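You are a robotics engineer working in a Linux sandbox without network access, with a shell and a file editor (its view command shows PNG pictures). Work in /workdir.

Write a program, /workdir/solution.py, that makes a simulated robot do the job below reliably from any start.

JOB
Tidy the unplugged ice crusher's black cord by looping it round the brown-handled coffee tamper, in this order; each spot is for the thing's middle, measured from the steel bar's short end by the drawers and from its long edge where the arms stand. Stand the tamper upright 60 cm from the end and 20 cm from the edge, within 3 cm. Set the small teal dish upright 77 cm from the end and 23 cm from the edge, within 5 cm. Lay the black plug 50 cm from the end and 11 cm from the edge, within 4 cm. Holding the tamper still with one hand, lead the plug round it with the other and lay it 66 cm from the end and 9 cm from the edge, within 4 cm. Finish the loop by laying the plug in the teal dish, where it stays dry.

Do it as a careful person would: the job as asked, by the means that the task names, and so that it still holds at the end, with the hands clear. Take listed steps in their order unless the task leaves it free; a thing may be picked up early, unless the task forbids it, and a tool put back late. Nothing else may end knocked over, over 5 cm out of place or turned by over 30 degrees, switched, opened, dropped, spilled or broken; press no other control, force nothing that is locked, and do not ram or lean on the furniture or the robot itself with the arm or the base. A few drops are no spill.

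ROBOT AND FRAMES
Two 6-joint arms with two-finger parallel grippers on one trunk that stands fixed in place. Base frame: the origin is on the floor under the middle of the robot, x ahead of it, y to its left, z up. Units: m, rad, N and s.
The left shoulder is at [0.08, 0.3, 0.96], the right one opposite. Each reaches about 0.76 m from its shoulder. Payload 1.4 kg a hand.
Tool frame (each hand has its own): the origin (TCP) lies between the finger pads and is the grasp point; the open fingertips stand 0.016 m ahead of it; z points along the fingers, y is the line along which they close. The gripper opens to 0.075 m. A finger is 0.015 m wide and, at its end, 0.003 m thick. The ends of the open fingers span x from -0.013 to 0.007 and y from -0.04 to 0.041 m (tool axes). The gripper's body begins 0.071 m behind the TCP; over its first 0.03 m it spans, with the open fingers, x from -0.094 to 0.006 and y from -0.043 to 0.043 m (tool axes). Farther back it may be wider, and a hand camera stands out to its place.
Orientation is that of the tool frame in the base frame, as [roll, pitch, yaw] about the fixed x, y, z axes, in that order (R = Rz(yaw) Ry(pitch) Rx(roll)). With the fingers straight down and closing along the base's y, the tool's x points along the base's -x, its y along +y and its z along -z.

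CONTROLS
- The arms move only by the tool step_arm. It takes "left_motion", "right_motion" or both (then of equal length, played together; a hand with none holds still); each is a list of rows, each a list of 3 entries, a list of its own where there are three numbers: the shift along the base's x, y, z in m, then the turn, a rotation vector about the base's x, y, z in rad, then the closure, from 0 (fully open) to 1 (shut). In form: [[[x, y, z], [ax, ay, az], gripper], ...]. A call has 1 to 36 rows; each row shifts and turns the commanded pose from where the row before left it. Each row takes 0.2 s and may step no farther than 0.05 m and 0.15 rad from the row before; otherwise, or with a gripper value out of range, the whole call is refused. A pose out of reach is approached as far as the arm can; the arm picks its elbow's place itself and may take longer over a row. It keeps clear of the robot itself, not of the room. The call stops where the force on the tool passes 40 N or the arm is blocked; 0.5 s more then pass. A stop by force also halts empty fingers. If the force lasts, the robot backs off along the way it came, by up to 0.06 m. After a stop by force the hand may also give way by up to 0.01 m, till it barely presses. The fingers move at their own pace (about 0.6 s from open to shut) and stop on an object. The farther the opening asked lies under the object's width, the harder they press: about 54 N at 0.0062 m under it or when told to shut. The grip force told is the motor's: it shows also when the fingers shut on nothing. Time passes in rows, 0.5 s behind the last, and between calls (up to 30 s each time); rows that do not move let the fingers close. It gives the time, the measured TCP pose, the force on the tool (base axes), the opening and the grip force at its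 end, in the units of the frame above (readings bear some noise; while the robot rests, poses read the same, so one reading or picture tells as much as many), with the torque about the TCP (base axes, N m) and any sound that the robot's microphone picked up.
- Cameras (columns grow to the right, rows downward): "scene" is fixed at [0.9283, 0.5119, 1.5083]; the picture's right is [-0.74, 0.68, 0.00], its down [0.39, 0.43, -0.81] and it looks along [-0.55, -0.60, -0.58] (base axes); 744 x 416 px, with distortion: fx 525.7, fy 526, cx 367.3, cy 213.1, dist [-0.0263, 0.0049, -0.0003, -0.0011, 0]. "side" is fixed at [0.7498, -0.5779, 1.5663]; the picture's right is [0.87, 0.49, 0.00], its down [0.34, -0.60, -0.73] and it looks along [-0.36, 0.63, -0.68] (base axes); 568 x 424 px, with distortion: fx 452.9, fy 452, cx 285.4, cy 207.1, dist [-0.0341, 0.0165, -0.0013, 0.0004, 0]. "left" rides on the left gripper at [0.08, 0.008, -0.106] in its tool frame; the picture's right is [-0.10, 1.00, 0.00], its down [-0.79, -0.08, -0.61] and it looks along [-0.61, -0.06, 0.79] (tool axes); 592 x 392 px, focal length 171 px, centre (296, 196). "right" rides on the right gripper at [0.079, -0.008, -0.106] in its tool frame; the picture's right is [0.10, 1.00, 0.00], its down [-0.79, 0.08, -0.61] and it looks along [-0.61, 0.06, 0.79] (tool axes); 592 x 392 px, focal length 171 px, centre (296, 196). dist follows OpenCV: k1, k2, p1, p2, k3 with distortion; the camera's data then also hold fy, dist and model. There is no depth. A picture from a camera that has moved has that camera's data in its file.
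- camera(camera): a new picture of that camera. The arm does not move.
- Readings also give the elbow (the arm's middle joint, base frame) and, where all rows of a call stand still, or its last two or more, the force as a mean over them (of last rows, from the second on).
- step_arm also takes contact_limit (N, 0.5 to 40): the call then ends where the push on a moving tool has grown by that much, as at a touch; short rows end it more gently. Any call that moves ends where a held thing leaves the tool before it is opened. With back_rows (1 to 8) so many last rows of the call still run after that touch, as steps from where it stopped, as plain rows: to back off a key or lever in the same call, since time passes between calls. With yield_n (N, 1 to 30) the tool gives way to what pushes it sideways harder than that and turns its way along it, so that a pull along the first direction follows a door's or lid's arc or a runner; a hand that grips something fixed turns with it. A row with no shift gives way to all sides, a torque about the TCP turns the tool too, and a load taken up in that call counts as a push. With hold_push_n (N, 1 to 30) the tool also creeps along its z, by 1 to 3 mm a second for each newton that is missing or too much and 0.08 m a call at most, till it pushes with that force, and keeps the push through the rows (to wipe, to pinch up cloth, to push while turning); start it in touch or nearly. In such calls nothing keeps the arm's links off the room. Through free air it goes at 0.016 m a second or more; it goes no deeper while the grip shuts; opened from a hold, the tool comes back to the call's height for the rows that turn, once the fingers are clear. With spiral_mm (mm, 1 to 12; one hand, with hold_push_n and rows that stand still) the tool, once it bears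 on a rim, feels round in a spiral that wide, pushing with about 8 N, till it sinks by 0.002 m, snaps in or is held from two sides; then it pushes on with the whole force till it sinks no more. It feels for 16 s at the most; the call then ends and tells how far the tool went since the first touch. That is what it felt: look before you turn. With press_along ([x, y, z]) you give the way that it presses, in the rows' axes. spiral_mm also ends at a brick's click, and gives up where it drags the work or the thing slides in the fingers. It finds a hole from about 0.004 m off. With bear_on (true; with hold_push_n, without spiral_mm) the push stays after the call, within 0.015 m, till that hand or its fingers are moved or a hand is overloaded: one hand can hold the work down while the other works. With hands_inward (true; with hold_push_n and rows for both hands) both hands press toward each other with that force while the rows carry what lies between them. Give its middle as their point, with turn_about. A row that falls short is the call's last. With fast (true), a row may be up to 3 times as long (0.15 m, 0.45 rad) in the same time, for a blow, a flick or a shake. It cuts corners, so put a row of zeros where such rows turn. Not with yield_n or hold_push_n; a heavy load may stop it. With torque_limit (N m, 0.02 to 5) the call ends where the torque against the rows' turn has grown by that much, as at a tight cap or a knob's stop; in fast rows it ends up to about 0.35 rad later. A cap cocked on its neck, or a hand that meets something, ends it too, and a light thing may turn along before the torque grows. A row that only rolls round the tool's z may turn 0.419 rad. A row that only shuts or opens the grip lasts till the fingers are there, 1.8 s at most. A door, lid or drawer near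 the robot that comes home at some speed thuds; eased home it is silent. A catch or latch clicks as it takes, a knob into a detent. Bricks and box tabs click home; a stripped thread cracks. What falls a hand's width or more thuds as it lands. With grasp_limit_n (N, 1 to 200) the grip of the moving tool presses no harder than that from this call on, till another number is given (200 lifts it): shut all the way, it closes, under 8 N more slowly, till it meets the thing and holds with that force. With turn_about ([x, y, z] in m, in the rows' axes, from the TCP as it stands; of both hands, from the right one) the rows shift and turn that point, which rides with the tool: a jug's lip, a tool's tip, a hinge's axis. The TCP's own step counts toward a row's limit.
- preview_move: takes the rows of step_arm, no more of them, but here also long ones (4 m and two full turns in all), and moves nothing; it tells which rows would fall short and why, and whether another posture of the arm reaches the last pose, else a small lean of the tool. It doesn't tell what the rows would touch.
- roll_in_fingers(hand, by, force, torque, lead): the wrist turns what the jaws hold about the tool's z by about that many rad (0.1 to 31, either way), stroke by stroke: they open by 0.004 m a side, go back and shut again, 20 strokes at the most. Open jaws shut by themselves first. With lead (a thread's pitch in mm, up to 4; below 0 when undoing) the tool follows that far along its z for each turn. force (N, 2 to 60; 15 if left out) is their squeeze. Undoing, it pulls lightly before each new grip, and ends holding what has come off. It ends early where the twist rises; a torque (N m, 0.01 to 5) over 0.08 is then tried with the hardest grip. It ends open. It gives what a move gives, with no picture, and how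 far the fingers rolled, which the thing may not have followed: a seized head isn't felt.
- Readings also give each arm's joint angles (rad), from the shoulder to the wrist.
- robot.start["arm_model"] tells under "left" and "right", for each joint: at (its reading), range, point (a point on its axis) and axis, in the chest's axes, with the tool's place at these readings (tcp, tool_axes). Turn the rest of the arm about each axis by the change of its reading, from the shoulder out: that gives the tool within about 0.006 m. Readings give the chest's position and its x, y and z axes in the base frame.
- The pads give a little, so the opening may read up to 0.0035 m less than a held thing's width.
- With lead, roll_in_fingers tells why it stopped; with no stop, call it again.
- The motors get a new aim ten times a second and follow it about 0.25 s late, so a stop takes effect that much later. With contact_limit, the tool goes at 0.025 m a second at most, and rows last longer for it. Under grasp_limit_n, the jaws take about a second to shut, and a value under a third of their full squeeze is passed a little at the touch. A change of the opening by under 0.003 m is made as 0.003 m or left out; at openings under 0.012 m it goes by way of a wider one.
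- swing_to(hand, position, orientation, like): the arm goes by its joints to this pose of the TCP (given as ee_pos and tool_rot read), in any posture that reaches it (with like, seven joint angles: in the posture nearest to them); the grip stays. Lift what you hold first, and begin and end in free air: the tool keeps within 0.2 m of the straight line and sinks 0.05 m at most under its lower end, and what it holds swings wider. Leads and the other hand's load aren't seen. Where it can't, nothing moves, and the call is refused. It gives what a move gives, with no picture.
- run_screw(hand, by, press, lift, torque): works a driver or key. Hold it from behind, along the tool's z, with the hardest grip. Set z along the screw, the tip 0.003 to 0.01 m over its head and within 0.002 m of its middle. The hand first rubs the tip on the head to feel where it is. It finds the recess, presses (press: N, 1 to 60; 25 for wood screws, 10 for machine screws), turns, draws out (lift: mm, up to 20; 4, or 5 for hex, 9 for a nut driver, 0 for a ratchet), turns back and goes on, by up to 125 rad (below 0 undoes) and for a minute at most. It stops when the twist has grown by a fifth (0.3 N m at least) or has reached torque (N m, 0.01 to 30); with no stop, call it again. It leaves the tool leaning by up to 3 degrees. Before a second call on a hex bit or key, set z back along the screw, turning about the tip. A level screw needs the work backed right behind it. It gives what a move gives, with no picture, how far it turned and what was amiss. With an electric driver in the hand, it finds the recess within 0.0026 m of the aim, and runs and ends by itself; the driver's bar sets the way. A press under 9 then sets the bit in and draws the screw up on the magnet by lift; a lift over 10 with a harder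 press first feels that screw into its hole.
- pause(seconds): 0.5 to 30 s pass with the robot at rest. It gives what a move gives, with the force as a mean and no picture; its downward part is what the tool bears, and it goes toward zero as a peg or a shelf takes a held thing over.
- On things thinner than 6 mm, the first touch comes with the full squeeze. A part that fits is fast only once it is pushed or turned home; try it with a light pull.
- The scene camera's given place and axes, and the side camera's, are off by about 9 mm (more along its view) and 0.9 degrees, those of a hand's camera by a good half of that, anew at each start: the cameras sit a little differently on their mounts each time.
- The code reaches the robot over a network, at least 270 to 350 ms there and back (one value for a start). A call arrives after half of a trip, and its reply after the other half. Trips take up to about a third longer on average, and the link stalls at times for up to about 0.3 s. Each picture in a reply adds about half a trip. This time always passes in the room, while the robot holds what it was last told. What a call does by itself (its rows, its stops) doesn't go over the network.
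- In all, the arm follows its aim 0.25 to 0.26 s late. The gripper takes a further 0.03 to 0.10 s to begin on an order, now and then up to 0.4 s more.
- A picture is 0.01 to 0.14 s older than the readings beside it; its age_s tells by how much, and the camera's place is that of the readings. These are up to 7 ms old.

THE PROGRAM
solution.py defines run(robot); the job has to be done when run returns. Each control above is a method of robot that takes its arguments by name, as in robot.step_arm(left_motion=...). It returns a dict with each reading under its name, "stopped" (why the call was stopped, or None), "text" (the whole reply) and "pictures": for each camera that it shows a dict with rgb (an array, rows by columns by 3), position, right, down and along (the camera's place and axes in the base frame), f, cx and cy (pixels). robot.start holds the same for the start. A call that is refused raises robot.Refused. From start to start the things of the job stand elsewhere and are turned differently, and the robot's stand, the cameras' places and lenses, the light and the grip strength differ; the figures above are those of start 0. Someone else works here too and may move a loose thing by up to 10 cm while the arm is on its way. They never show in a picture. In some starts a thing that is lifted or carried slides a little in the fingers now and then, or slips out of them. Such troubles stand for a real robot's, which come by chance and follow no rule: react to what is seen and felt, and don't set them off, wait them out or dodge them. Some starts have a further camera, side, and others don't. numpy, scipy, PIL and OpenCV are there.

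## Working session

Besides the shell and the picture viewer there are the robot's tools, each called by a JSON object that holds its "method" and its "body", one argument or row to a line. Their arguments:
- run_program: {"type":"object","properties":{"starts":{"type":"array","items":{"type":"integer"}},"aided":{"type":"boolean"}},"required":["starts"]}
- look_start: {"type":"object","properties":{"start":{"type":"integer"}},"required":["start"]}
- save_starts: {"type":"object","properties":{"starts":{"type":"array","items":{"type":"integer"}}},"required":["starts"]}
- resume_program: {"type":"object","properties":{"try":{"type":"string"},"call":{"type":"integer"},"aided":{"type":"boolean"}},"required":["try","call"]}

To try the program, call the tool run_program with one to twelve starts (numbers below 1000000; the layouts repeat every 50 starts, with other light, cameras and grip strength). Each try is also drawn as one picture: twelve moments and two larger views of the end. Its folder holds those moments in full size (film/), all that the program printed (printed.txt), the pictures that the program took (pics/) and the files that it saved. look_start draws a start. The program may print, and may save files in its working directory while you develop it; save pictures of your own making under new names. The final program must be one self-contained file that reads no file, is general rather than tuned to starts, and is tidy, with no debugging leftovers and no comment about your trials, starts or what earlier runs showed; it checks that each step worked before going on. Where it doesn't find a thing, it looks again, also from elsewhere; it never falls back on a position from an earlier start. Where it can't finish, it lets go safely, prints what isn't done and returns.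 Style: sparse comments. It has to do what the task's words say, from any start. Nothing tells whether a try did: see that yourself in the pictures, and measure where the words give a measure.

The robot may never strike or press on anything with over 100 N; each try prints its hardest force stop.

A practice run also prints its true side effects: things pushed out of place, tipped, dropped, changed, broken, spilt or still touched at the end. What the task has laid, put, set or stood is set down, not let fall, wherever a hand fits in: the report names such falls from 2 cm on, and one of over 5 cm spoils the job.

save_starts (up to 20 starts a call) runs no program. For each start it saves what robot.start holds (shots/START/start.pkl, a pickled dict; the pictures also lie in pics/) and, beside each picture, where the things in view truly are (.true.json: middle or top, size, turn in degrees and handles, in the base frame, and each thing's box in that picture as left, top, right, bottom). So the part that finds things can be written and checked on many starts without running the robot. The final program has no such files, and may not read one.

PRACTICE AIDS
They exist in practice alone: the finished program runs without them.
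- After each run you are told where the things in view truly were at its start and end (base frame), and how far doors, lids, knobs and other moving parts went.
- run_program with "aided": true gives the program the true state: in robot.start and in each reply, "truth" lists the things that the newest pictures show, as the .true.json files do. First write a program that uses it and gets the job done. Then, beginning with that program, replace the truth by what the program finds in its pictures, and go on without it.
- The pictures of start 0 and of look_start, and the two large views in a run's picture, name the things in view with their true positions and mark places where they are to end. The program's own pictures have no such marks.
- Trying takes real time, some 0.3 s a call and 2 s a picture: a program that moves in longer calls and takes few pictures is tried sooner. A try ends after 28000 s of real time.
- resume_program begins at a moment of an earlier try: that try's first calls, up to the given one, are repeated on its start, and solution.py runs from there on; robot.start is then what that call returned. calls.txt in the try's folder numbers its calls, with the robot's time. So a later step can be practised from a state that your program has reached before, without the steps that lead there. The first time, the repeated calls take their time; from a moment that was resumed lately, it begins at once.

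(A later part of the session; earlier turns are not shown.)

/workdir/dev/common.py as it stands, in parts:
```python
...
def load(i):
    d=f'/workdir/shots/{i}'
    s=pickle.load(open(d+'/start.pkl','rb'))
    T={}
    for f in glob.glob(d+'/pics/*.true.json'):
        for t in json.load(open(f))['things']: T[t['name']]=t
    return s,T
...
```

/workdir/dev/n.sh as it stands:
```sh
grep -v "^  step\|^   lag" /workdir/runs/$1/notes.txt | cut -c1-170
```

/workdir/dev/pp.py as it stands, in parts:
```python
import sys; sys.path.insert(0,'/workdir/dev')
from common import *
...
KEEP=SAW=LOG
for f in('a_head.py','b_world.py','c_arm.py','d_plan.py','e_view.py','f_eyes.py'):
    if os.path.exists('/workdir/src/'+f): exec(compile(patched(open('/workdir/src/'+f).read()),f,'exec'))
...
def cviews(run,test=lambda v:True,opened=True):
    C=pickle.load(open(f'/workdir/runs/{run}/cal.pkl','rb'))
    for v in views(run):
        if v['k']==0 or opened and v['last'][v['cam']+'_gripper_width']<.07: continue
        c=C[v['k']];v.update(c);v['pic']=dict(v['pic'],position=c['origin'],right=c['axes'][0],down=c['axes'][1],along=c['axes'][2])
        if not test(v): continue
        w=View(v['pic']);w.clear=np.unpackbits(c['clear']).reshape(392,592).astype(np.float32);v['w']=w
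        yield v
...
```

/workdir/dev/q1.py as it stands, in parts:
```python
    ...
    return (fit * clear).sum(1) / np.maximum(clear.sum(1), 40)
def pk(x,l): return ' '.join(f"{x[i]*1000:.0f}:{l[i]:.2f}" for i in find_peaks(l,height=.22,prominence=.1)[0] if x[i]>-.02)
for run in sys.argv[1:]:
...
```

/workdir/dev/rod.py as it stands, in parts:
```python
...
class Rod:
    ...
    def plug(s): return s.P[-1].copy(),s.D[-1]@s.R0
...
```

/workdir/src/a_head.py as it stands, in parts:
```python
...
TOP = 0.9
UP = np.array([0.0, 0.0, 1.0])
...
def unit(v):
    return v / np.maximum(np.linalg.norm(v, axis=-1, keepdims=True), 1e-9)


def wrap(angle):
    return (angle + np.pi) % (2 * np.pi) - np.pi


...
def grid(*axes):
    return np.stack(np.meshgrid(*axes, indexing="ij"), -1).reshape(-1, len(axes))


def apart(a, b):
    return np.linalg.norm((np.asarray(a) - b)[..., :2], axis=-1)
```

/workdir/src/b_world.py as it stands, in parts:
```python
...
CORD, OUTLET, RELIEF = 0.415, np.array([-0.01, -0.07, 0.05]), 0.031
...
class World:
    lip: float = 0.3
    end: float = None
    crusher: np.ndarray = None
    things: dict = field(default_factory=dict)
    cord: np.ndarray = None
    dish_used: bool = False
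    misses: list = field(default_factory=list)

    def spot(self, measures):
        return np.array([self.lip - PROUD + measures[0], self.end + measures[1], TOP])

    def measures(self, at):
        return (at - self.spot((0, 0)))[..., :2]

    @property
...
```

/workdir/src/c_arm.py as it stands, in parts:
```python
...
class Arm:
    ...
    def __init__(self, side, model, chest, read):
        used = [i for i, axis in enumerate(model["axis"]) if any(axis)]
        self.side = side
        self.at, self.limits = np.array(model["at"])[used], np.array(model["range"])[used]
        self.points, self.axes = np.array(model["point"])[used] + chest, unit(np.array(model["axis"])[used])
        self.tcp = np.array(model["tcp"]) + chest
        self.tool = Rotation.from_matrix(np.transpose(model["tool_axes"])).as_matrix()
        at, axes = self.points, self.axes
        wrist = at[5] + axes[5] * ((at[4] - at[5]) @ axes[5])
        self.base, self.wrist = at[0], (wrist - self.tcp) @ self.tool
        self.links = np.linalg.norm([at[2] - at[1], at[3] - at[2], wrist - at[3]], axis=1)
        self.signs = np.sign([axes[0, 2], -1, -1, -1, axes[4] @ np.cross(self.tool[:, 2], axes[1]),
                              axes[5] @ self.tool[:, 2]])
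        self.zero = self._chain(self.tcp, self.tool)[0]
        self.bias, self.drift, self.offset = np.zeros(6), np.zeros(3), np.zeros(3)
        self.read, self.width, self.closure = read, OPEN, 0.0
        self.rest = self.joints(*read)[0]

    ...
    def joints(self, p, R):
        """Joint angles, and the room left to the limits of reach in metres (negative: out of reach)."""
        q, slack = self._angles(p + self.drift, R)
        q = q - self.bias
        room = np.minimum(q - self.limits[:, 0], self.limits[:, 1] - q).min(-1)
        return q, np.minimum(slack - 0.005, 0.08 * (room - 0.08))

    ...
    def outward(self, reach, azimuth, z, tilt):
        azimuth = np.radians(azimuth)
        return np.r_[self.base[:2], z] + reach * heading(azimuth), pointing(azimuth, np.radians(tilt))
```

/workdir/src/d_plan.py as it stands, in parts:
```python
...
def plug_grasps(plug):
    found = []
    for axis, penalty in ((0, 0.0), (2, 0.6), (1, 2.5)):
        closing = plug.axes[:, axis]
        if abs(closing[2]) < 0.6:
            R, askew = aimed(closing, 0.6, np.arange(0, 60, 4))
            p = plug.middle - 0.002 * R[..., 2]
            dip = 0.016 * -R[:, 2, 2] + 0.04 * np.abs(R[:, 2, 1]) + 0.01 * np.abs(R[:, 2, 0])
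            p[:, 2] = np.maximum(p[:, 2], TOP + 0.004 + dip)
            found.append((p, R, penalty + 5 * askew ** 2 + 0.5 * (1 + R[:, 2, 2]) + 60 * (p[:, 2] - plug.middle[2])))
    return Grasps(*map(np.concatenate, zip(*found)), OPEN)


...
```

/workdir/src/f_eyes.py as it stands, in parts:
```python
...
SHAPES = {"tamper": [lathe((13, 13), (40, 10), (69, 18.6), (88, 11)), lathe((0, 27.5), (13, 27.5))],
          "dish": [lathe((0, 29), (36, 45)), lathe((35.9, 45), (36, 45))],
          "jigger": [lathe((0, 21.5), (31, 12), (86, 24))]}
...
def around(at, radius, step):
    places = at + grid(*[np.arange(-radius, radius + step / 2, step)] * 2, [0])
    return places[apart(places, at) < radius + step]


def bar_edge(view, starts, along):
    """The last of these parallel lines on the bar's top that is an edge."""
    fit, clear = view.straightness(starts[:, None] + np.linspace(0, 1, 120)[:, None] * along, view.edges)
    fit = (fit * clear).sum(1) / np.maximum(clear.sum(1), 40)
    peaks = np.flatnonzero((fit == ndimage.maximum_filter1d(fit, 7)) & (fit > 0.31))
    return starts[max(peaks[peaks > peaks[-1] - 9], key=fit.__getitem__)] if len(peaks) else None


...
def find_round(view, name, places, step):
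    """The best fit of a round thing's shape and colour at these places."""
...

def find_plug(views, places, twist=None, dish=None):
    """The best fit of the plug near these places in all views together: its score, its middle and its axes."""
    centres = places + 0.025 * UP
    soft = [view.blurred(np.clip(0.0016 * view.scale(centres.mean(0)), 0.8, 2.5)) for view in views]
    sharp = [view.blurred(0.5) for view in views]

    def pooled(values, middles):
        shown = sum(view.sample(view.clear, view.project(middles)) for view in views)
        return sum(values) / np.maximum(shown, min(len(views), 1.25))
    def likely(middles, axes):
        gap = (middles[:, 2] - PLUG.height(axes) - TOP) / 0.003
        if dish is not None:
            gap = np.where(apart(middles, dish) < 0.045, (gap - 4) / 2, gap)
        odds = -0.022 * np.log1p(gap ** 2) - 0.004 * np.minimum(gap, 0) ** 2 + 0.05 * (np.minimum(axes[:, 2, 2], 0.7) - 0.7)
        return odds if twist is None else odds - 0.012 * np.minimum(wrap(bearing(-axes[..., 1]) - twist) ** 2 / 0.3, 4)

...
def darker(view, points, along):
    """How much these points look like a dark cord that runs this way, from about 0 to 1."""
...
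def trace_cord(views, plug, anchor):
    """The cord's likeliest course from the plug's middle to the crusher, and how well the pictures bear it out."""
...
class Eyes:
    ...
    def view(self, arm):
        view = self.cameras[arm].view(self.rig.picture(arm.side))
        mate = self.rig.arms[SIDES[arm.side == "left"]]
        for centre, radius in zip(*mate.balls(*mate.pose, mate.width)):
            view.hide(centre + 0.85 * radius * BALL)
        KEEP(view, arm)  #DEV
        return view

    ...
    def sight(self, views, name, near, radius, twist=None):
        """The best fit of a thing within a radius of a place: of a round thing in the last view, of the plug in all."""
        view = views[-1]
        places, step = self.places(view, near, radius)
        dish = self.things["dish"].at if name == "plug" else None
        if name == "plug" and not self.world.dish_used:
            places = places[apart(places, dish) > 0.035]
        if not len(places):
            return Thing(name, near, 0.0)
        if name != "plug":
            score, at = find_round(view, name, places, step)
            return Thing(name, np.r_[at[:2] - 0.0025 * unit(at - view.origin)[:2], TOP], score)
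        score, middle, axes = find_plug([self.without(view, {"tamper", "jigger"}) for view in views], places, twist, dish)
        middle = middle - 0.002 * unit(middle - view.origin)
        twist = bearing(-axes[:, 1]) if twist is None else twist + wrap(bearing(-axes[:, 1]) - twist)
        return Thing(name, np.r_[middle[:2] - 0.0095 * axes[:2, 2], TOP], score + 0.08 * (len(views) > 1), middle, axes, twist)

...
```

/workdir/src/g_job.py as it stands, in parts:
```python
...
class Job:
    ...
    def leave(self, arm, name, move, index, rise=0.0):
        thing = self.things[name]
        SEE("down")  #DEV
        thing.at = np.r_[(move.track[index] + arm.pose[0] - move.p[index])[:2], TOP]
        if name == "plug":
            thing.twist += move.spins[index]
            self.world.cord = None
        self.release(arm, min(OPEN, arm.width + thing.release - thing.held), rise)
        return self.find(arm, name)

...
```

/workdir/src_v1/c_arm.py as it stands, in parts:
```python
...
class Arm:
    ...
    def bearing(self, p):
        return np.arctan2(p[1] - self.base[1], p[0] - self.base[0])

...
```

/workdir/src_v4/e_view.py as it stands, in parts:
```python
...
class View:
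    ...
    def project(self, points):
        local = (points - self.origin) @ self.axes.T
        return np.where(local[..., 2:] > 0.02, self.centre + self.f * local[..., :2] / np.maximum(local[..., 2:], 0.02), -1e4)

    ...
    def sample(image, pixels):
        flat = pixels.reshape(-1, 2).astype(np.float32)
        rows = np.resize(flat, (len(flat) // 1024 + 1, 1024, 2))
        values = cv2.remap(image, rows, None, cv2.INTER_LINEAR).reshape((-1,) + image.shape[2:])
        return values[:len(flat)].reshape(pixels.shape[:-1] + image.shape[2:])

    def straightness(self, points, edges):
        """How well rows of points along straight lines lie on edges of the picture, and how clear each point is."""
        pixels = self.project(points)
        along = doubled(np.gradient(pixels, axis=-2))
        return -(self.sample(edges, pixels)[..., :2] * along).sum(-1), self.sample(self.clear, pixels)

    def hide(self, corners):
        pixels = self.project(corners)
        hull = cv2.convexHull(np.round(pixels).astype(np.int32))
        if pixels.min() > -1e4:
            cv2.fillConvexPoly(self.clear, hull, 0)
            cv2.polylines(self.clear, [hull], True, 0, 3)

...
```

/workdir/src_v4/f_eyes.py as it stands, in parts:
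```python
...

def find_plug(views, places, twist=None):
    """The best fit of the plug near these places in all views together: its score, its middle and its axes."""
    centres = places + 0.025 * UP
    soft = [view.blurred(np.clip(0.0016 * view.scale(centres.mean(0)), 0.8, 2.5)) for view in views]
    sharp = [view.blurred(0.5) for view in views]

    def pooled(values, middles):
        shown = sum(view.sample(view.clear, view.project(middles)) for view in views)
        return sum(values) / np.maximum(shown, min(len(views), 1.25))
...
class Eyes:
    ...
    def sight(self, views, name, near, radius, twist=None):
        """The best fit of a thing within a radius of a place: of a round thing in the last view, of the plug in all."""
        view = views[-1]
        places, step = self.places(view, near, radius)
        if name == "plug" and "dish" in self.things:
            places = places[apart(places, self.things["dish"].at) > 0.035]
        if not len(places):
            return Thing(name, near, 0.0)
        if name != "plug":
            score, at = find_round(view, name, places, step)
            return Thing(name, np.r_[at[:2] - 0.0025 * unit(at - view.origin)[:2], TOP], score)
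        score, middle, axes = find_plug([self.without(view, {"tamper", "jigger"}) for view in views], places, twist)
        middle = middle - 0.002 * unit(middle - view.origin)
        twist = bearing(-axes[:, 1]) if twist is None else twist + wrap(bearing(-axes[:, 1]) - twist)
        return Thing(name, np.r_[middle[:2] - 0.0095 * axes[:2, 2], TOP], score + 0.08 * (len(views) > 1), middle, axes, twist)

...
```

{"method": "run_program", "body": {
  "starts": [151,152,170,157],
  "aided": true
}}

```text
start 151: the program ran to its end; ended at 528 s after 272 calls; force stops 0; side effects: none; picture: runs/026_start151/film.png
truly, at the start (base frame, m): coffee tamper middle [0.417, 0.108, 0.944], turned 78.0 degrees; steel bar top top [0.68, 0.4, 0.9], turned -90.0 degrees; olive dish middle [0.589, 0.13, 0.918], turned -64.0 degrees; ice crusher plug middle [0.471, -0.355, 0.92], turned -54.0 degrees; copper jigger middle [0.4, -0.45, 0.943], turned 90.0 degrees; ice crusher cord middle [0.474, -0.269, 0.91]; lid middle [0.412, 0.278, 0.711], turned -89.0 degrees; fork middle [0.404, -0.563, 0.696], turned -108.0 degrees; teaspoon middle [0.392, -0.325, 0.692], turned -78.0 degrees; lid middle [0.412, 0.071, 0.711], turned -93.0 degrees; spoon drawer middle [0.523, -0.45, 0.722], slid to 0.0 (shut 0.0, open 0.46)
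truly, at the end (base frame, m): coffee tamper middle [0.508, -0.116, 0.944], turned 76.0 degrees; steel bar top top [0.68, 0.4, 0.9], turned -90.0 degrees; olive dish middle [0.538, 0.06, 0.918], turned -82.0 degrees; ice crusher plug middle [0.532, 0.063, 0.925], turned -47.0 degrees; copper jigger middle [0.4, -0.45, 0.943], turned 90.0 degrees; ice crusher cord middle [0.521, -0.129, 0.927]; teaspoon middle [0.392, -0.325, 0.692], turned -78.0 degrees; spoon drawer middle [0.523, -0.45, 0.722], slid to 0.0 (shut 0.0, open 0.46)
truly, parts that move: spoon drawer slides from 0 (shut) to 460 (open) mm: 0 at the start, 0 to 0 on the way, 0 at the end; ice crusher hopper drawer slides from 0 (shut) to 170 (open) mm: 0 at the start, 0 to 0 on the way, 0 at the end; ice crusher switch turns from 0 (shut) to 44 (open) degrees: -0 at the start, -0 to -0 on the way, -0 at the end; napkin drawer slides from 0 (shut) to 460 (open) mm: 0 at the start, 0 to 0 on the way, 0 at the end
start [168 362] th 219 true [166 388  20]
hand0 [ 48 782] th -32 true [ 48 809  21]
bend [ 86 640] th -97 true [ 86 668  18]
wrap 162.0 0.108
S3 [121 501] th -85 true [121 525  18]
S3 [120 498] th -82 true [121 525  18]
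wrap 85.0 0.124
S4 [ 88 664] th -92 true [ 88 685  18]
S4 [ 89 657] th -95 true [ 88 685  18]
wrap 184.0 0.076
S5 [228 776] th -117 true [227 806  25] tamper [186 614] dish [233 803]
wrap 253.0 0.026

start 152: the program ran to its end; ended at 701 s after 346 calls; force stops 0; side effects: none; picture: runs/026_start152/film.png
truly, at the start (base frame, m): coffee tamper middle [0.469, -0.032, 0.944], turned 42.0 degrees; steel bar top top [0.68, 0.4, 0.9], turned -90.0 degrees; olive dish middle [0.392, 0.292, 0.918], turned -46.0 degrees; ice crusher plug middle [0.586, -0.219, 0.921], turned 149.0 degrees; copper jigger middle [0.4, -0.45, 0.943], turned 90.0 degrees; lid middle [0.412, 0.278, 0.711], turned -89.0 degrees; lid middle [0.415, 0.188, 0.711], turned -92.0 degrees; fork middle [0.404, -0.563, 0.696], turned -108.0 degrees; teaspoon middle [0.392, -0.325, 0.692], turned -78.0 degrees; lid middle [0.412, 0.071, 0.711], turned -93.0 degrees; spoon drawer middle [0.523, -0.45, 0.722], slid to 0.0 (shut 0.0, open 0.46)
truly, at the end (base frame, m): coffee tamper middle [0.513, -0.145, 0.944], turned 41.0 degrees; steel bar top top [0.68, 0.4, 0.9], turned -90.0 degrees; olive dish middle [0.533, 0.034, 0.918], turned -64.0 degrees; ice crusher plug middle [0.525, 0.031, 0.927], turned -26.0 degrees; copper jigger middle [0.4, -0.45, 0.943], turned 90.0 degrees; ice crusher cord middle [0.505, -0.146, 0.928]; teaspoon middle [0.392, -0.325, 0.692], turned -78.0 degrees; spoon drawer middle [0.523, -0.45, 0.722], slid to 0.0 (shut 0.0, open 0.46)
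truly, parts that move: spoon drawer slides from 0 (shut) to 460 (open) mm: 0 at the start, 0 to 0 on the way, 0 at the end; ice crusher hopper drawer slides from 0 (shut) to 170 (open) mm: 0 at the start, 0 to 0 on the way, 0 at the end; napkin drawer slides from 0 (shut) to 460 (open) mm: 0 at the start, 0 to 0 on the way, 0 at the end; ice maker flap turns from 0 (shut) to 95 (open) degrees: -0 at the start, -0 to -0 on the way, -0 at the end
start [280 524] th 58 true [281 524  21]
carry fell short
hand0 [253 536] th 43 true [248 534  21]
hand1 [ 65 732] th -45 true [ 60 732  21]
bend [ 87 590] th -80 true [ 84 591  21]
wrap 142.0 0.113
S3 [109 503] th -51 true [114 504  21]
S3 [115 503] th -61 true [114 504  21]
wrap 104.0 0.116
S4 [ 72 670] th -80 true [ 71 666  21]
S4 [ 70 661] th -81 true [ 71 666  21]
wrap 177.0 0.1
S5 [270 790] th -95 true [255 792  35] tamper [208 598] dish [249 810]
wrap 257.0 0.048
S5 [218 769] th -113 true [220 774  27] tamper [208 598] dish [228 777]
wrap 244.0 0.06

start 170: the program ran to its end; ended at 649 s after 335 calls; force stops 1, the hardest at 40 N; side effects: none; picture: runs/026_start170/film.png
truly, at the start (base frame, m): coffee tamper middle [0.502, -0.124, 0.944], turned 15.0 degrees; steel bar top top [0.78, 0.4, 0.9], turned -90.0 degrees; olive dish middle [0.583, 0.275, 0.918], turned 88.0 degrees; ice crusher plug middle [0.642, -0.34, 0.921], turned -46.0 degrees; copper jigger middle [0.5, -0.45, 0.943], turned 90.0 degrees; ice crusher cord middle [0.599, -0.274, 0.913]; juice carton middle [0.512, 0.278, 0.596], turned -89.0 degrees; juice carton middle [0.515, 0.188, 0.596], turned -92.0 degrees; spoon drawer middle [0.623, -0.45, 0.722], slid to 0.0 (shut 0.0, open 0.46); ice maker flap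 middle [0.391, 0.615, 0.671], turned to -0.0 degrees (shut 0.0, open 95.0); juice carton middle [0.512, 0.071, 0.596], turned -93.0 degrees
truly, at the end (base frame, m): coffee tamper middle [0.608, -0.121, 0.944], turned 8.0 degrees; steel bar top top [0.78, 0.4, 0.9], turned -90.0 degrees; olive dish middle [0.649, 0.066, 0.918], turned 83.0 degrees; ice crusher plug middle [0.653, 0.059, 0.928], turned -6.0 degrees; copper jigger middle [0.5, -0.45, 0.943], turned 90.0 degrees; ice crusher cord middle [0.626, -0.122, 0.917]; lid middle [0.512, 0.278, 0.711], turned -89.0 degrees
truly, parts that move: spoon drawer slides from 0 (shut) to 460 (open) mm: 0 at the start, 0 to 0 on the way, 0 at the end; ice maker flap turns from 0 (shut) to 95 (open) degrees: -0 at the start, -0 to -0 on the way, -0 at the end; ice crusher hopper drawer slides from 0 (shut) to 170 (open) mm: 0 at the start, 0 to 0 on the way, 0 at the end
start [235 381] th 222 true [237 403  21]
hand0 [111 700] th 109 true [113 722  21]
hand1 [ 52 740] th 13 true [ 55 765  21]
bend [ 83 593] th -69 true [ 82 617  21]
wrap 139.0 0.105
S3 [126 509] th -52 true [122 529  21]
S3 [122 506] th -52 true [122 529  21]
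wrap 90.0 0.116
S4 [ 55 652] th -67 true [ 55 672  21]
S4 [112 664] th -74 true [108 684  21]
S4 [109 658] th -76 true [108 684  21]
wrap 179.0 0.079
carry d pose is now the measured one
S5 [130 661] th -87 true [130 687  21] tamper [203 622] dish [227 803]
wrap 187.0 0.066
S5 [201 629] th -55 true [248 802  28] tamper [203 622] dish [244 809]
Stopped: the left hand can't move the plug
Not done: lay it in the dish

start 157: the program ran to its end; ended at 459 s after 244 calls; force stops 0; side effects: none; picture: runs/026_start157/film.png
truly, at the start (base frame, m): coffee tamper middle [0.481, -0.041, 0.944], turned 29.0 degrees; steel bar top top [0.73, 0.4, 0.9], turned -90.0 degrees; olive dish middle [0.603, 0.257, 0.918], turned 42.0 degrees; ice crusher plug middle [0.6, -0.27, 0.921], turned 125.0 degrees; copper jigger middle [0.45, -0.45, 0.943], turned 90.0 degrees; juice carton middle [0.462, 0.278, 0.596], turned -89.0 degrees; spoon drawer middle [0.573, -0.45, 0.722], slid to 0.0 (shut 0.0, open 0.46); ice crusher cord middle [0.634, -0.154, 0.913]; ice maker flap middle [0.341, 0.615, 0.671], turned to -0.0 degrees (shut 0.0, open 95.0); juice carton middle [0.462, 0.071, 0.596], turned -93.0 degrees
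truly, at the end (base frame, m): coffee tamper middle [0.557, -0.123, 0.944], turned 29.0 degrees; steel bar top top [0.73, 0.4, 0.9], turned -90.0 degrees; olive dish middle [0.602, 0.061, 0.918], turned 54.0 degrees; ice crusher plug middle [0.599, 0.059, 0.924], turned -32.0 degrees; copper jigger middle [0.45, -0.45, 0.943], turned 90.0 degrees; ice crusher cord middle [0.573, -0.115, 0.936]; teaspoon middle [0.442, -0.325, 0.692], turned -78.0 degrees
truly, parts that move: spoon drawer slides from 0 (shut) to 460 (open) mm: 0 at the start, 0 to 0 on the way, 0 at the end; ice maker flap turns from 0 (shut) to 95 (open) degrees: -0 at the start, -0 to -0 on the way, -0 at the end; ice crusher hopper drawer slides from 0 (shut) to 170 (open) mm: 0 at the start, 0 to 0 on the way, 0 at the end; ice crusher switch turns from 0 (shut) to 44 (open) degrees: -0 at the start, -0 to -0 on the way, -0 at the end
start [246 456] th 34 true [245 473  21]
hand0 [ 96 720] th -70 true [ 97 738  21]
bend [ 85 599] th -54 true [ 85 619  19]
wrap 145.0 0.087
S3 [119 503] th -46 true [119 521  20]
S3 [117 501] th -35 true [119 521  20]
wrap 92.0 0.122
S4 [ 94 674] th -56 true [ 85 682  18]
S4 [ 84 664] th -65 true [ 85 682  18]
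wrap 175.0 0.082
S5 [245 789] th -84 true [244 802  24] tamper [202 620] dish [247 804]
wrap 249.0 0.033
```

```bash
cd /workdir; for r in 151 152 170 157; do sh dev/n.sh 026_start$r | head -6; done; cat > dev/q10.py <<'E'
from pp import *
from scipy.signal import find_peaks
def edge(view, starts, along):
    fit, clear = view.straightness(starts[:, None] + np.linspace(0, 1, 120)[:, None] * along, view.edges)
    return (fit * clear).sum(1) / np.maximum(clear.sum(1), 40)
def pk(x,l): return ' '.join(f"{x[i]*1000:.0f}:{l[i]:.2f}" for i in find_peaks(l,height=.25,prominence=.1)[0] if x[i]>-.02)
for run in sys.argv[1:]:
    for v in cviews(run,lambda v:v['tag']=='' and v['cam']=='right'):
        o=[run[4:],v['k'],v['origin'].round(2),np.degrees(v['turned']).round(1),round(v['support'])]
        c=v['T']['steel bar top']['top'];w=v['w']
        ys=np.arange(-1,-.3,.001);l=edge(w,grid([c[0]-.34],ys,[TOP]),np.array([.4,0,0]));o+=['END',pk(ys-c[1]+1.143,l)]
        J=np.r_[v['T']['copper jigger']['centre'][:2],TOP];s,at=find_round(w,'jigger',around(J,.05,.003),.003);o+=['J',((at-J)*1000).round(),round(s,2)]
        print(*o)
E
OMP_NUM_THREADS=1 python3 dev/q10.py 026_start151 026_start152 026_start170 026_start157; SC=1 python3 dev/saw.py 026_start151 2,3 2
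```

```text
lips [array([ 0.323     , -0.02301407,  0.9       ]), None, array([ 0.326    , -0.6940689,  0.9      ])]
edges err [ 5. 32.]
saw 3 tamper 0.43 [109 820] was None  err [1. 1.]
saw 3 dish 0.49 [283 840] was None  err [ 3. -1.]
saw 3 jigger 0.44 [ 97 268] was None  err [6. 7.]
== start
lips [array([ 0.325    , -0.0276742,  0.9      ]), None, array([ 0.33      , -0.69662982,  0.9       ])]
edges err [ 8. 14.]
saw 3 tamper 0.38 [160 714] was None  err [ 3. 17.]
saw 3 dish 0.37 [  76 1019] was None  err [-4. -2.]
saw 3 jigger 0.54 [ 95 294] was None  err [ 8. 15.]
== start
lips [array([ 0.421     , -0.01933083,  0.9       ]), array([ 0.419     , -0.61589722,  0.9       ]), array([ 0.424     , -0.68965418,  0.9       ])]
edges err [ 1. 22.]
saw 3 tamper 0.52 [ 95 596] was None  err [-1. -1.]
saw 3 dish 0.51 [177 993] was None  err [ 1. -3.]
saw 3 jigger 0.59 [ 96 270] was None  err [ 2. -1.]
== start
lips [array([ 0.371     , -0.03179809,  0.9       ]), array([ 0.372     , -0.61160373,  0.9       ]), array([ 0.375     , -0.69639253,  0.9       ])]
edges err [ 3. 18.]
saw 3 tamper 0.44 [124 683] was None  err [ 1. -1.]
saw 3 dish 0.57 [249 981] was None  err [ 4. -1.]
saw 3 jigger 0.53 [ 94 275] was None  err [2. 0.]
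== start
start151 2 [ 0.24 -0.3   1.16] [ 0.9 -3.3 -3.1] 2194 END 12:0.72 J [ 7.  6. -5.] 0.45
start151 3 [ 0.4  -0.39  1.19] [0.9 0.1 0.4] 1792 END 13:0.67 32:0.39 J [ 4.  9. -3.] 0.38
start152 2 [ 0.24 -0.29  1.16] [ 3.5 -7.3 -3.2] 2054 END 17:0.38 J [ 9. 14. -2.] 0.54
start152 3 [ 0.4  -0.4   1.19] [ 0.3 -0.4 -0.2] 2094 END 14:0.62 32:0.31 J [ 8. 15. -3.] 0.43
start170 2 [ 0.23 -0.32  1.17] [-0.6  1.6  2. ] 3510 END 2:0.70 J [ 3. -2. -4.] 0.59
start170 3 [ 0.4  -0.39  1.19] [ 0.5 -0.2  0.6] 3392 END 2:0.71 22:0.38 J [ 5. -0. -3.] 0.43
start157 2 [ 0.25 -0.31  1.16] [-1.1  0.7  4.1] 2857 END 2:0.67 J [ 3. -1. -3.] 0.53
start157 3 [ 0.41 -0.4   1.19] [-0.1 -0.2  0.1] 2499 END -1:0.67 18:0.38 J [ 5. -1. -3.] 0.47
```

```bash
cd /workdir; python3 - <<'E'
import pickle,numpy as np
for r in('026_start151','026_start152','026_start170','026_start157','024_start108'):
    s=pickle.load(open(f'runs/{r}/log.pkl','rb'))[0][1]
    print(r,s['right_ee_pos'],s['right_joint angles'],s['left_ee_pos'])
E
for r in 151 152 170 157; do grep "^offset" runs/026_start$r/notes.txt; done;  sh dev/n.sh 026_start170 | awk '/== S5/,0'
```

```text
026_start151 [0.2357, -0.4595, 1.034] [-0.632, 0.026, 0.0, 1.587, 1.541, 1.566, -0.625] [0.3061, 0.3, 1.0332]
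026_start152 [0.2358, -0.4609, 1.0324] [-0.63, 0.038, 0.0, 1.581, 1.543, 1.574, -0.625] [0.3061, 0.2992, 1.0316]
026_start170 [0.3066, -0.3003, 0.8845] [-0.003, 0.138, 0.0, 2.065, 0.934, 1.564, -0.003] [0.3062, 0.3007, 0.8848]
026_start157 [0.3069, -0.3013, 0.8845] [0.0, 0.138, 0.0, 2.065, 0.932, 1.578, -0.002] [0.3061, 0.2998, 0.8845]
024_start108 [0.303, -0.3004, 0.8844] [-0.005, 0.14, 0.0, 2.066, 0.946, 1.564, -0.003] [0.3068, 0.298, 0.8847]
offset [-0.002 -0.     0.   ]
offset [-0.003 -0.011  0.   ]
offset [0.002 0.001 0.   ]
offset [ 0.001 -0.001  0.   ]
== S5
twists [-76. -86. -76. -86. -76.] lean [0. 0. 0. 0. 0.] 3.519
plan plug left 3.519 tilt 56.0 y [-0.049  0.972  0.229]
saw 65 plug 0.49 [106 658] was [109 658] -83 err [-1. -4.]
saw 68 plug 0.43 [131 660] was [115 673] -86 err [ 2. -5.]
saw 70 plug 0.43 [130 661] was [131 660] -87 err [ 1. -4.]
cord 0.67 -84 plug -87
saw 70 plug 0.43 [130 661] was None -87 err [ 1. -4.]
S5 [130 661] th -87 true [130 687  21] tamper [203 622] dish [227 803]
saw 70 tamper 0.43 [202 598] was [204 595]  err [-0. -2.]
saw 70 dish -0.05 [212 773] was [222 776]  err [-13.  -8.]
saw 72 dish 0.44 [225 779] was [222 776]  err [-0. -2.]
twists [-87. -87. -77. -87. -87.] lean [0. 0. 0. 0. 0.] 3.611
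plan plug left 3.611 tilt 52.0 y [0.078 0.992 0.1  ]
saw 73 plug 0.44 [124 662] was [130 661] -90 err [-5. -3.]
saw 76 plug 0.24 [263 775] was [228 776] -94 err [17. -5.]
saw 77 plug 0.28 [218 780] was [228 776] -95 err [-28.   0.]
saw 78 plug 0.3 [220 765] was [228 776] -112 err [-26. -15.]
saw 79 plug 0.31 [223 779] was [228 776] -88 err [-23.  -1.]
saw 81 plug 0.25 [234 743] was [223 779] -98 err [-13. -37.]
saw 82 plug 0.3 [155 609] was [223 779] -60 err [ -92. -171.]
cord 0.27 44 plug -60
saw 82 plug 0.3 [155 609] was None -60 err [ -92. -171.]
saw 83 plug 0.36 [189 620] was [155 609] -62 err [ -58. -160.]
cord 0.24 172 plug -62
saw 83 plug 0.36 [189 620] was None -62 err [ -58. -160.]
saw 84 plug 0.36 [201 629] was [189 620] -55 err [ -45. -151.]
cord 0.35 -540 plug -55
saw 84 plug 0.36 [201 629] was None -55 err [ -45. -151.]
S5 [201 629] th -55 true [248 802  28] tamper [203 622] dish [244 809]
saw 84 tamper 0.4 [203 597] was [202 598]  err [ 1. -3.]
saw 84 dish 0.05 [225 779] was [225 779]  err [-17.  -8.]
saw 86 dish 0.38 [244 784] was [225 779]  err [ 1. -3.]
way fails
way fails
```

View /workdir/view/m.png

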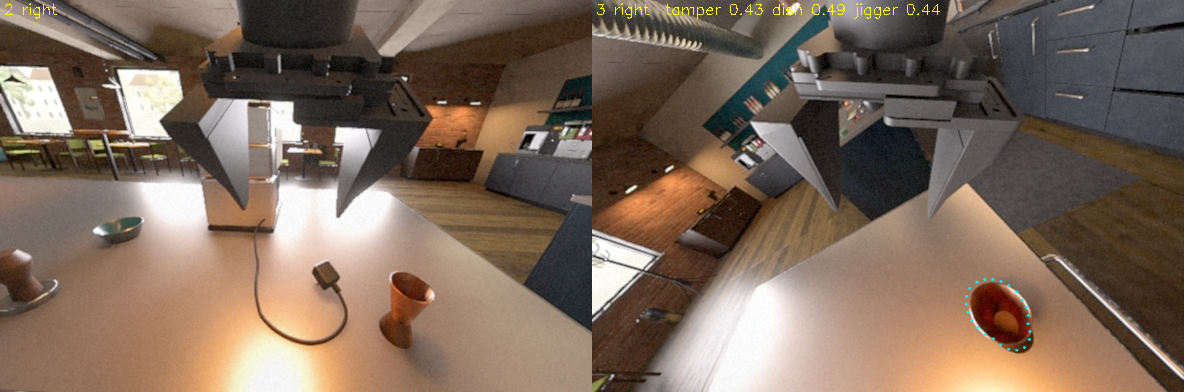

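```bash
cd /workdir; awk '/== S5/,0' runs/026_start170/notes.txt | sed -n 4,16p | cut -c1-200; SC=.7 python3 dev/saw.py 026_start170 65-67,76-79,81,83
```

```text
  step left 11 t 497.6 [0.4828, -0.0686, 0.9898] F [-2.9, 4.2, -1.0] w 0.075 0.1  stops so far: 1, the hardest at 40 N
saw 65 plug 0.49 [106 658] was [109 658] -83 err [-1. -4.]
  step left 3 t 500.5 [0.4827, -0.0688, 0.9897] F [-0.8, 2.0, 0.8] w 0.075 0.1  stops so far: 1, the hardest at 40 N
  step left 4 t 502.2 [0.496, -0.0657, 0.9512] F [-3.8, 5.6, -0.4] w 0.075 0.1  stops so far: 1, the hardest at 40 N
  step left 3 t 503.6 [0.5172, -0.0606, 0.9301] F [-5.6, 5.3, 0.0] w 0.075 0.1  stops so far: 1, the hardest at 40 N
  step left 1 t 504.7 [0.5205, -0.0629, 0.9292] F [1.8, -4.1, 2.6] w 0.075 0.1  stops so far: 1, the hardest at 40 N
  step left 1 t 505.7 [0.5213, -0.0643, 0.9252] F [0.5, -0.9, 2.4] w 0.075 0.1  stops so far: 1, the hardest at 40 N
  step left 3 t 507.4 [0.5199, -0.0639, 0.9246] F [1.1, -2.4, 1.2] w 0.058 51.9  stops so far: 1, the hardest at 40 N
  step left 2 t 509.2 [0.5176, -0.0607, 0.9413] F [-3.7, 3.2, -1.5] w 0.058 51.6  stops so far: 1, the hardest at 40 N
  step left 5 t 512.0 [0.5295, -0.0482, 0.9721] F [0.9, 0.2, 0.9] w 0.0 39.9 stopped in row 5 (left hand): the held thing left the tool; the commanded pose is now the measured one stops so far: 1, the
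  step left 3 t 514.1 [0.5295, -0.0481, 0.9719] F [2.0, -3.2, 1.7] w 0.024 0.1  stops so far: 1, the hardest at 40 N
  step left 5 t 516.0 [0.4918, -0.0545, 1.0138] F [-2.6, 3.9, -3.9] w 0.024 0.1  stops so far: 1, the hardest at 40 N
  step left 3 t 517.8 [0.4916, -0.0546, 1.0148] F [3.3, -5.0, 2.0] w 0.074 0.1  stops so far: 1, the hardest at 40 N
```

View /workdir/view/m.png

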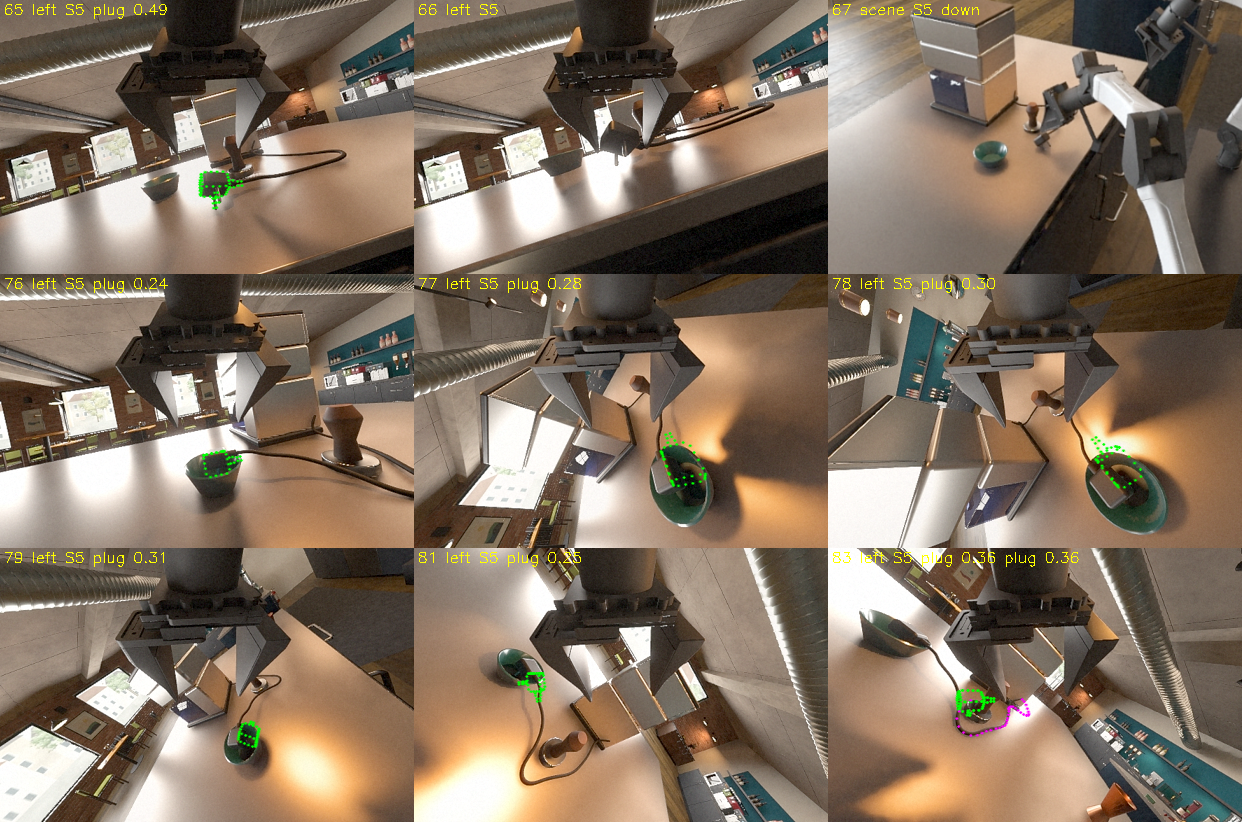

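```bash
cd /workdir; grep -n -B7 -A2 "passed its lim" runs/026_start170/notes.txt | cut -c1-170; grep -n "^==" runs/026_start170/notes.txt | tr '\n' ' '; sh dev/n.sh 026_start152 | awk '/== start/,/== hand1/'
```

```text
259-  step right 5 t 367.2 [0.6209, -0.2731, 0.9539] F [-8.6, 1.5, -3.1] w 0.055 51.7 
260-   lag [-0.001  0.003  0.003]
261-  step right 5 t 369.0 [0.5742, -0.2497, 0.944] F [10.8, -2.0, 1.8] w 0.055 52.1 
262-   lag [ 0.001  0.001 -0.005]
263-  step right 4 t 370.8 [0.5288, -0.2238, 0.943] F [7.0, -1.6, 1.4] w 0.055 52.0 
264-   lag [ 0.001  0.002 -0.005]
265-  step right 1 t 371.8 [0.5289, -0.2245, 0.948] F [4.5, -1.0, -1.1] w 0.055 51.6 
266:  step right 2 t 373.3 [0.5266, -0.2255, 0.9415] F [-4.9, 0.5, -0.7] w 0.041 52.1 stopped in row 2 (right hand): the force on the tool passed its limit at 40 N (the r
267-  step right 3 t 375.4 [0.5266, -0.2249, 0.9417] F [-1.2, 0.8, -1.2] w 0.065 0.0  stops so far: 1, the hardest at 40 N
268-  step right 5 t 377.3 [0.5076, -0.2527, 0.9852] F [-1.0, 1.1, -2.3] w 0.065 0.0  stops so far: 1, the hardest at 40 N
11:== start 19:== park 37:== hand0 100:== hand1 151:== bend 207:== tamper 224:== dish 241:== S3 281:== S4 354:== S5 == start
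saw 5 plug 0.34 [284 529] was None 60 err [10. 19.]
cord 0.23 -292 plug 60
saw 5 plug 0.34 [284 529] was None 60 err [10. 19.]
saw 6 plug 0.36 [282 529] was [284 529] 63 err [ 8. 19.]
cord 0.25 -292 plug 63
saw 6 plug 0.36 [282 529] was None 63 err [ 8. 19.]
saw 7 plug 0.33 [281 529] was [282 529] 65 err [ 8. 19.]
cord 0.23 -292 plug 65
saw 7 plug 0.33 [281 529] was None 65 err [ 8. 19.]
saw 8 plug 0.38 [280 524] was [281 529] 58 err [ 6. 14.]
cord 0.17 -300 plug 58
saw 8 plug 0.38 [280 524] was None 58 err [ 6. 14.]
start [280 524] th 58 true [281 524  21]
== park
plan tamper left 0.0 tilt 46.0 y [0.5   0.866 0.   ]
saw 10 tamper 0.4 [159 694] was [160 714]  err [ 3. -3.]
plan tamper left 0.0 tilt 46.0 y [0.719 0.695 0.   ]
saw 11 tamper 0.47 [160 697] was [159 694]  err [ 4. -0.]
saw 14 tamper 0.42 [221 859] was [220 860]  err [ 2. -2.]
== hand0
twists [ 58.  38. -52. -32. -32. -12. -12.] lean [ 0.  0.  0. 10. 20.  0.  0.] 3.984
twists [ 58.  38. -52. -32. -32. -12. -12.] lean [ 0.  0.  0. 10. 20.  0.  0.] 3.984
plan plug right 3.984 tilt 52.0 y [-0.831  0.553 -0.052]
saw 15 plug 0.38 [278 521] was [280 524] 56 err [ 4. 11.]
twists [ 56.  46. -54. -34. -34. -14. -14.] lean [ 0.  0.  0. 10. 10.  0.  0.] 1.767
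plan plug right 1.767 tilt 52.0 y [-0.813  0.581 -0.01 ]
saw 16 plug 0.42 [285 532] was [278 521] 59 err [11. 22.]
twists [ 59.  29. -51. -31. -31. -11. -11.] lean [ 0.  0.  0. 10. 10.  0.  0.] 5.269
plan plug right 5.269 tilt 52.0 y [-0.835  0.546 -0.063]
saw 17 plug 0.41 [278 521] was [285 532] 54 err [ 4. 11.]
twists [ 54.  44. -56. -36. -36. -16. -16.] lean [ 0.  0.  0. 10. 10.  0.  0.] 1.61
plan plug right 1.61 tilt 52.0 y [-0.813  0.583 -0.008]
saw 18 plug 0.44 [284 531] was [278 521] 57 err [11. 21.]
twists [ 57.  27. -53. -33. -33. -13. -13.] lean [ 0.  0.  0. 20. 21.  0.  0.] 4.938
plan plug right 4.938 tilt 52.0 y [-0.782  0.619 -0.081]
saw 19 plug 0.34 [282 533] was [284 531] 62 err [ 9. 23.]
saw 22 plug 0.32 [247 536] was [261 551] 38 err [ 6. 16.]
saw 24 plug 0.51 [253 536] was [247 536] 43 err [12. 16.]
cord 0.45 44 plug 43
saw 24 plug 0.51 [253 536] was None 43 err [12. 16.]
hand0 [253 536] th 43 true [248 534  21]
== hand1
```

```bash
cd /workdir; cat > dev/ed.py <<'E'
def sub(f,a,b,n=1):
    s=open('/workdir/src/'+f).read();assert s.count(a)==n,(f,a,s.count(a));open('/workdir/src/'+f,'w').write(s.replace(a,b))
def cut(f,a,b,new):
    s=open('/workdir/src/'+f).read();i=s.index(a);j=s.index(b,i) if b else len(s);open('/workdir/src/'+f,'w').write(s[:i]+new+s[j:])
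E
python3 - <<'E'
import sys;sys.path.insert(0,'/workdir/dev')
from ed import *
sub('c_arm.py','self.rest = self.joints(*read)[0]','self.rest = self.joints(*self.outward(0.3, 0, TOP, 0))[0]')
sub('f_eyes.py','''(fit == ndimage.maximum_filter1d(fit, 7)) & (fit > 0.31))''','''(fit == ndimage.maximum_filter1d(fit, 7)) & (fit > np.maximum(0.7 * ndimage.maximum_filter1d(fit, 61), 0.31)))''')
sub('f_eyes.py','def find_plug(views, places, twist=None, dish=None):','def find_plug(views, places, twist=None):')
sub('f_eyes.py','''        if dish is not None:
            gap = np.where(apart(middles, dish) < 0.045, (gap - 4) / 2, gap)
''','')
sub('f_eyes.py','''        dish = self.things["dish"].at if name == "plug" else None
        if name == "plug" and not self.world.dish_used:
            places = places[apart(places, dish) > 0.035]
''','''        if name == "plug":
            places = places[(apart(places, self.things["dish"].at) > 0.04) & (apart(places, self.things["tamper"].at) > 0.04)]
''')
sub('f_eyes.py','for view in views], places, twist, dish)','for view in views], places, twist)')
sub('b_world.py','    dish_used: bool = False\n','')
sub('d_plan.py','p = plug.middle - 0.002 * R[..., 2]','p = plug.middle - 0.002 * R[..., 2] - 0.0095 * (axis == 2) * closing')
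E
cat > dev/q11.py <<'E'
from pp import *
# cord crossing the dish's rim: positives at the end, negatives before S5
for run in sys.argv[1:]:
    V=[v for v in cviews(run,lambda v:v['tag'] in('S4','S5') and v['origin'][2]>1.05)]
    for a,b in zip(V,V[1:]):
        if b['k']!=a['k']+1: continue
        T=b['T'];D=np.r_[T['olive dish']['centre'][:2],TOP];M=np.r_[T['coffee tamper']['centre'][:2],TOP];c=T['steel bar top']['top']
        W=[]
        for v in(a,b):
            w=v['w']
            for n,at in(('dish',D),('tamper',M)):
                for part in sum(SHAPES[n],[]): w.hide(part+at)
            W.append(w)
        anchor=np.array([c[0]-.04,c[1]-.55,TOP])+OUTLET
        course,sup=trace_cord(W,D+.025*UP,anchor);d=apart(course,D);along=unit(np.gradient(course,axis=0));m=(d>.045)&(d<.1)
        g=np.array([darker(w,course[m],along[m]) for w in W]);cl=np.array([w.sample(w.clear,w.project(course[m])) for w in W])
        print(run[4:],b['k'],'true',round(float(apart(np.array(T['ice crusher plug']['centre']),D)),3),'sup %.2f'%sup,'near %.2f'%g.mean(),'clearonly %.2f'%((g*cl).sum()/max(cl.sum(),3)),'cl %.1f'%cl.sum(),'wrap',np.degrees(-wrap(np.diff(bearing(course-M))).sum()).round())
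E
OMP_NUM_THREADS=1 python3 dev/q11.py 023_start110 024_start107 024_start108 026_start151 026_start152 026_start157 026_start170
```

```text
start110 41 true 0.311 sup 0.21 near 0.16 clearonly 0.00 cl 9.0 wrap -113.0
start110 60 true 0.001 sup 0.36 near 0.80 clearonly 0.81 cl 7.8 wrap -110.0
start110 61 true 0.001 sup 0.33 near 0.86 clearonly 0.86 cl 10.0 wrap 252.0
start110 62 true 0.001 sup 0.38 near 0.59 clearonly 0.79 cl 5.0 wrap -111.0
start107 45 true 0.327 sup 0.17 near 0.19 clearonly 0.08 cl 3.0 wrap -110.0
start107 64 true 0.015 sup 0.26 near 0.73 clearonly 0.89 cl 6.0 wrap 239.0
start107 65 true 0.015 sup 0.26 near 0.86 clearonly 0.86 cl 8.0 wrap 240.0
start108 49 true 0.315 sup 0.09 near 0.14 clearonly -0.00 cl 4.1 wrap -114.0
start108 64 true 0.006 sup 0.26 near 0.81 clearonly 0.87 cl 9.0 wrap -111.0
start108 65 true 0.006 sup 0.25 near 0.75 clearonly 0.83 cl 6.8 wrap -111.0
start108 66 true 0.006 sup 0.25 near 0.69 clearonly 0.88 cl 7.0 wrap -112.0
start151 52 true 0.182 sup 0.11 near 0.19 clearonly -0.13 cl 2.0 wrap -109.0
start151 59 true 0.007 sup 0.42 near 0.86 clearonly 0.86 cl 10.0 wrap 249.0
start151 60 true 0.007 sup 0.46 near 0.90 clearonly 0.90 cl 8.0 wrap 255.0
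start151 61 true 0.007 sup 0.50 near 0.87 clearonly 0.87 cl 8.0 wrap 254.0
start152 66 true 0.201 sup 0.11 near 0.20 clearonly -0.09 cl 3.1 wrap -115.0
start152 73 true 0.019 sup 0.40 near 0.91 clearonly 0.91 cl 8.0 wrap 253.0
start152 74 true 0.019 sup 0.50 near 0.91 clearonly 0.91 cl 8.0 wrap 244.0
start152 75 true 0.019 sup 0.51 near 0.92 clearonly 0.92 cl 8.0 wrap 255.0
start152 78 true 0.019 sup 0.40 near 0.91 clearonly 0.91 cl 8.0 wrap 249.0
start152 84 true 0.015 sup 0.34 near 0.64 clearonly 0.90 cl 6.0 wrap 250.0
start152 90 true 0.009 sup 0.39 near 0.79 clearonly 0.86 cl 7.0 wrap 249.0
start152 91 true 0.009 sup 0.43 near 0.89 clearonly 0.89 cl 8.0 wrap 252.0
start152 92 true 0.009 sup 0.43 near 0.88 clearonly 0.88 cl 8.0 wrap 244.0
start152 93 true 0.009 sup 0.53 near 0.90 clearonly 0.90 cl 8.0 wrap 246.0
start157 52 true 0.189 sup 0.15 near 0.25 clearonly 0.00 cl 0.0 wrap -123.0
start157 59 true 0.004 sup 0.28 near 0.78 clearonly 0.86 cl 7.0 wrap -110.0
start157 60 true 0.004 sup 0.41 near 0.87 clearonly 0.87 cl 10.0 wrap 246.0
start157 61 true 0.004 sup 0.44 near 0.89 clearonly 0.89 cl 10.0 wrap 249.0
start170 63 true 0.168 sup 0.21 near 0.25 clearonly 0.00 cl 0.0 wrap -122.0
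start170 70 true 0.151 sup 0.20 near 0.25 clearonly 0.00 cl 0.0 wrap -123.0
start170 78 true 0.008 sup 0.33 near 0.87 clearonly 0.87 cl 10.0 wrap 244.0
start170 79 true 0.008 sup 0.38 near 0.90 clearonly 0.90 cl 10.0 wrap 248.0
start170 80 true 0.008 sup 0.47 near 0.90 clearonly 0.90 cl 10.0 wrap 243.0
start170 81 true 0.008 sup 0.43 near 0.89 clearonly 0.89 cl 10.0 wrap 243.0
start170 82 true 0.008 sup 0.58 near 0.89 clearonly 0.89 cl 10.0 wrap 247.0
start170 83 true 0.008 sup 0.53 near 0.92 clearonly 0.92 cl 9.9 wrap 246.0
start170 84 true 0.008 sup 0.57 near 0.65 clearonly 0.91 cl 6.0 wrap 245.0
```

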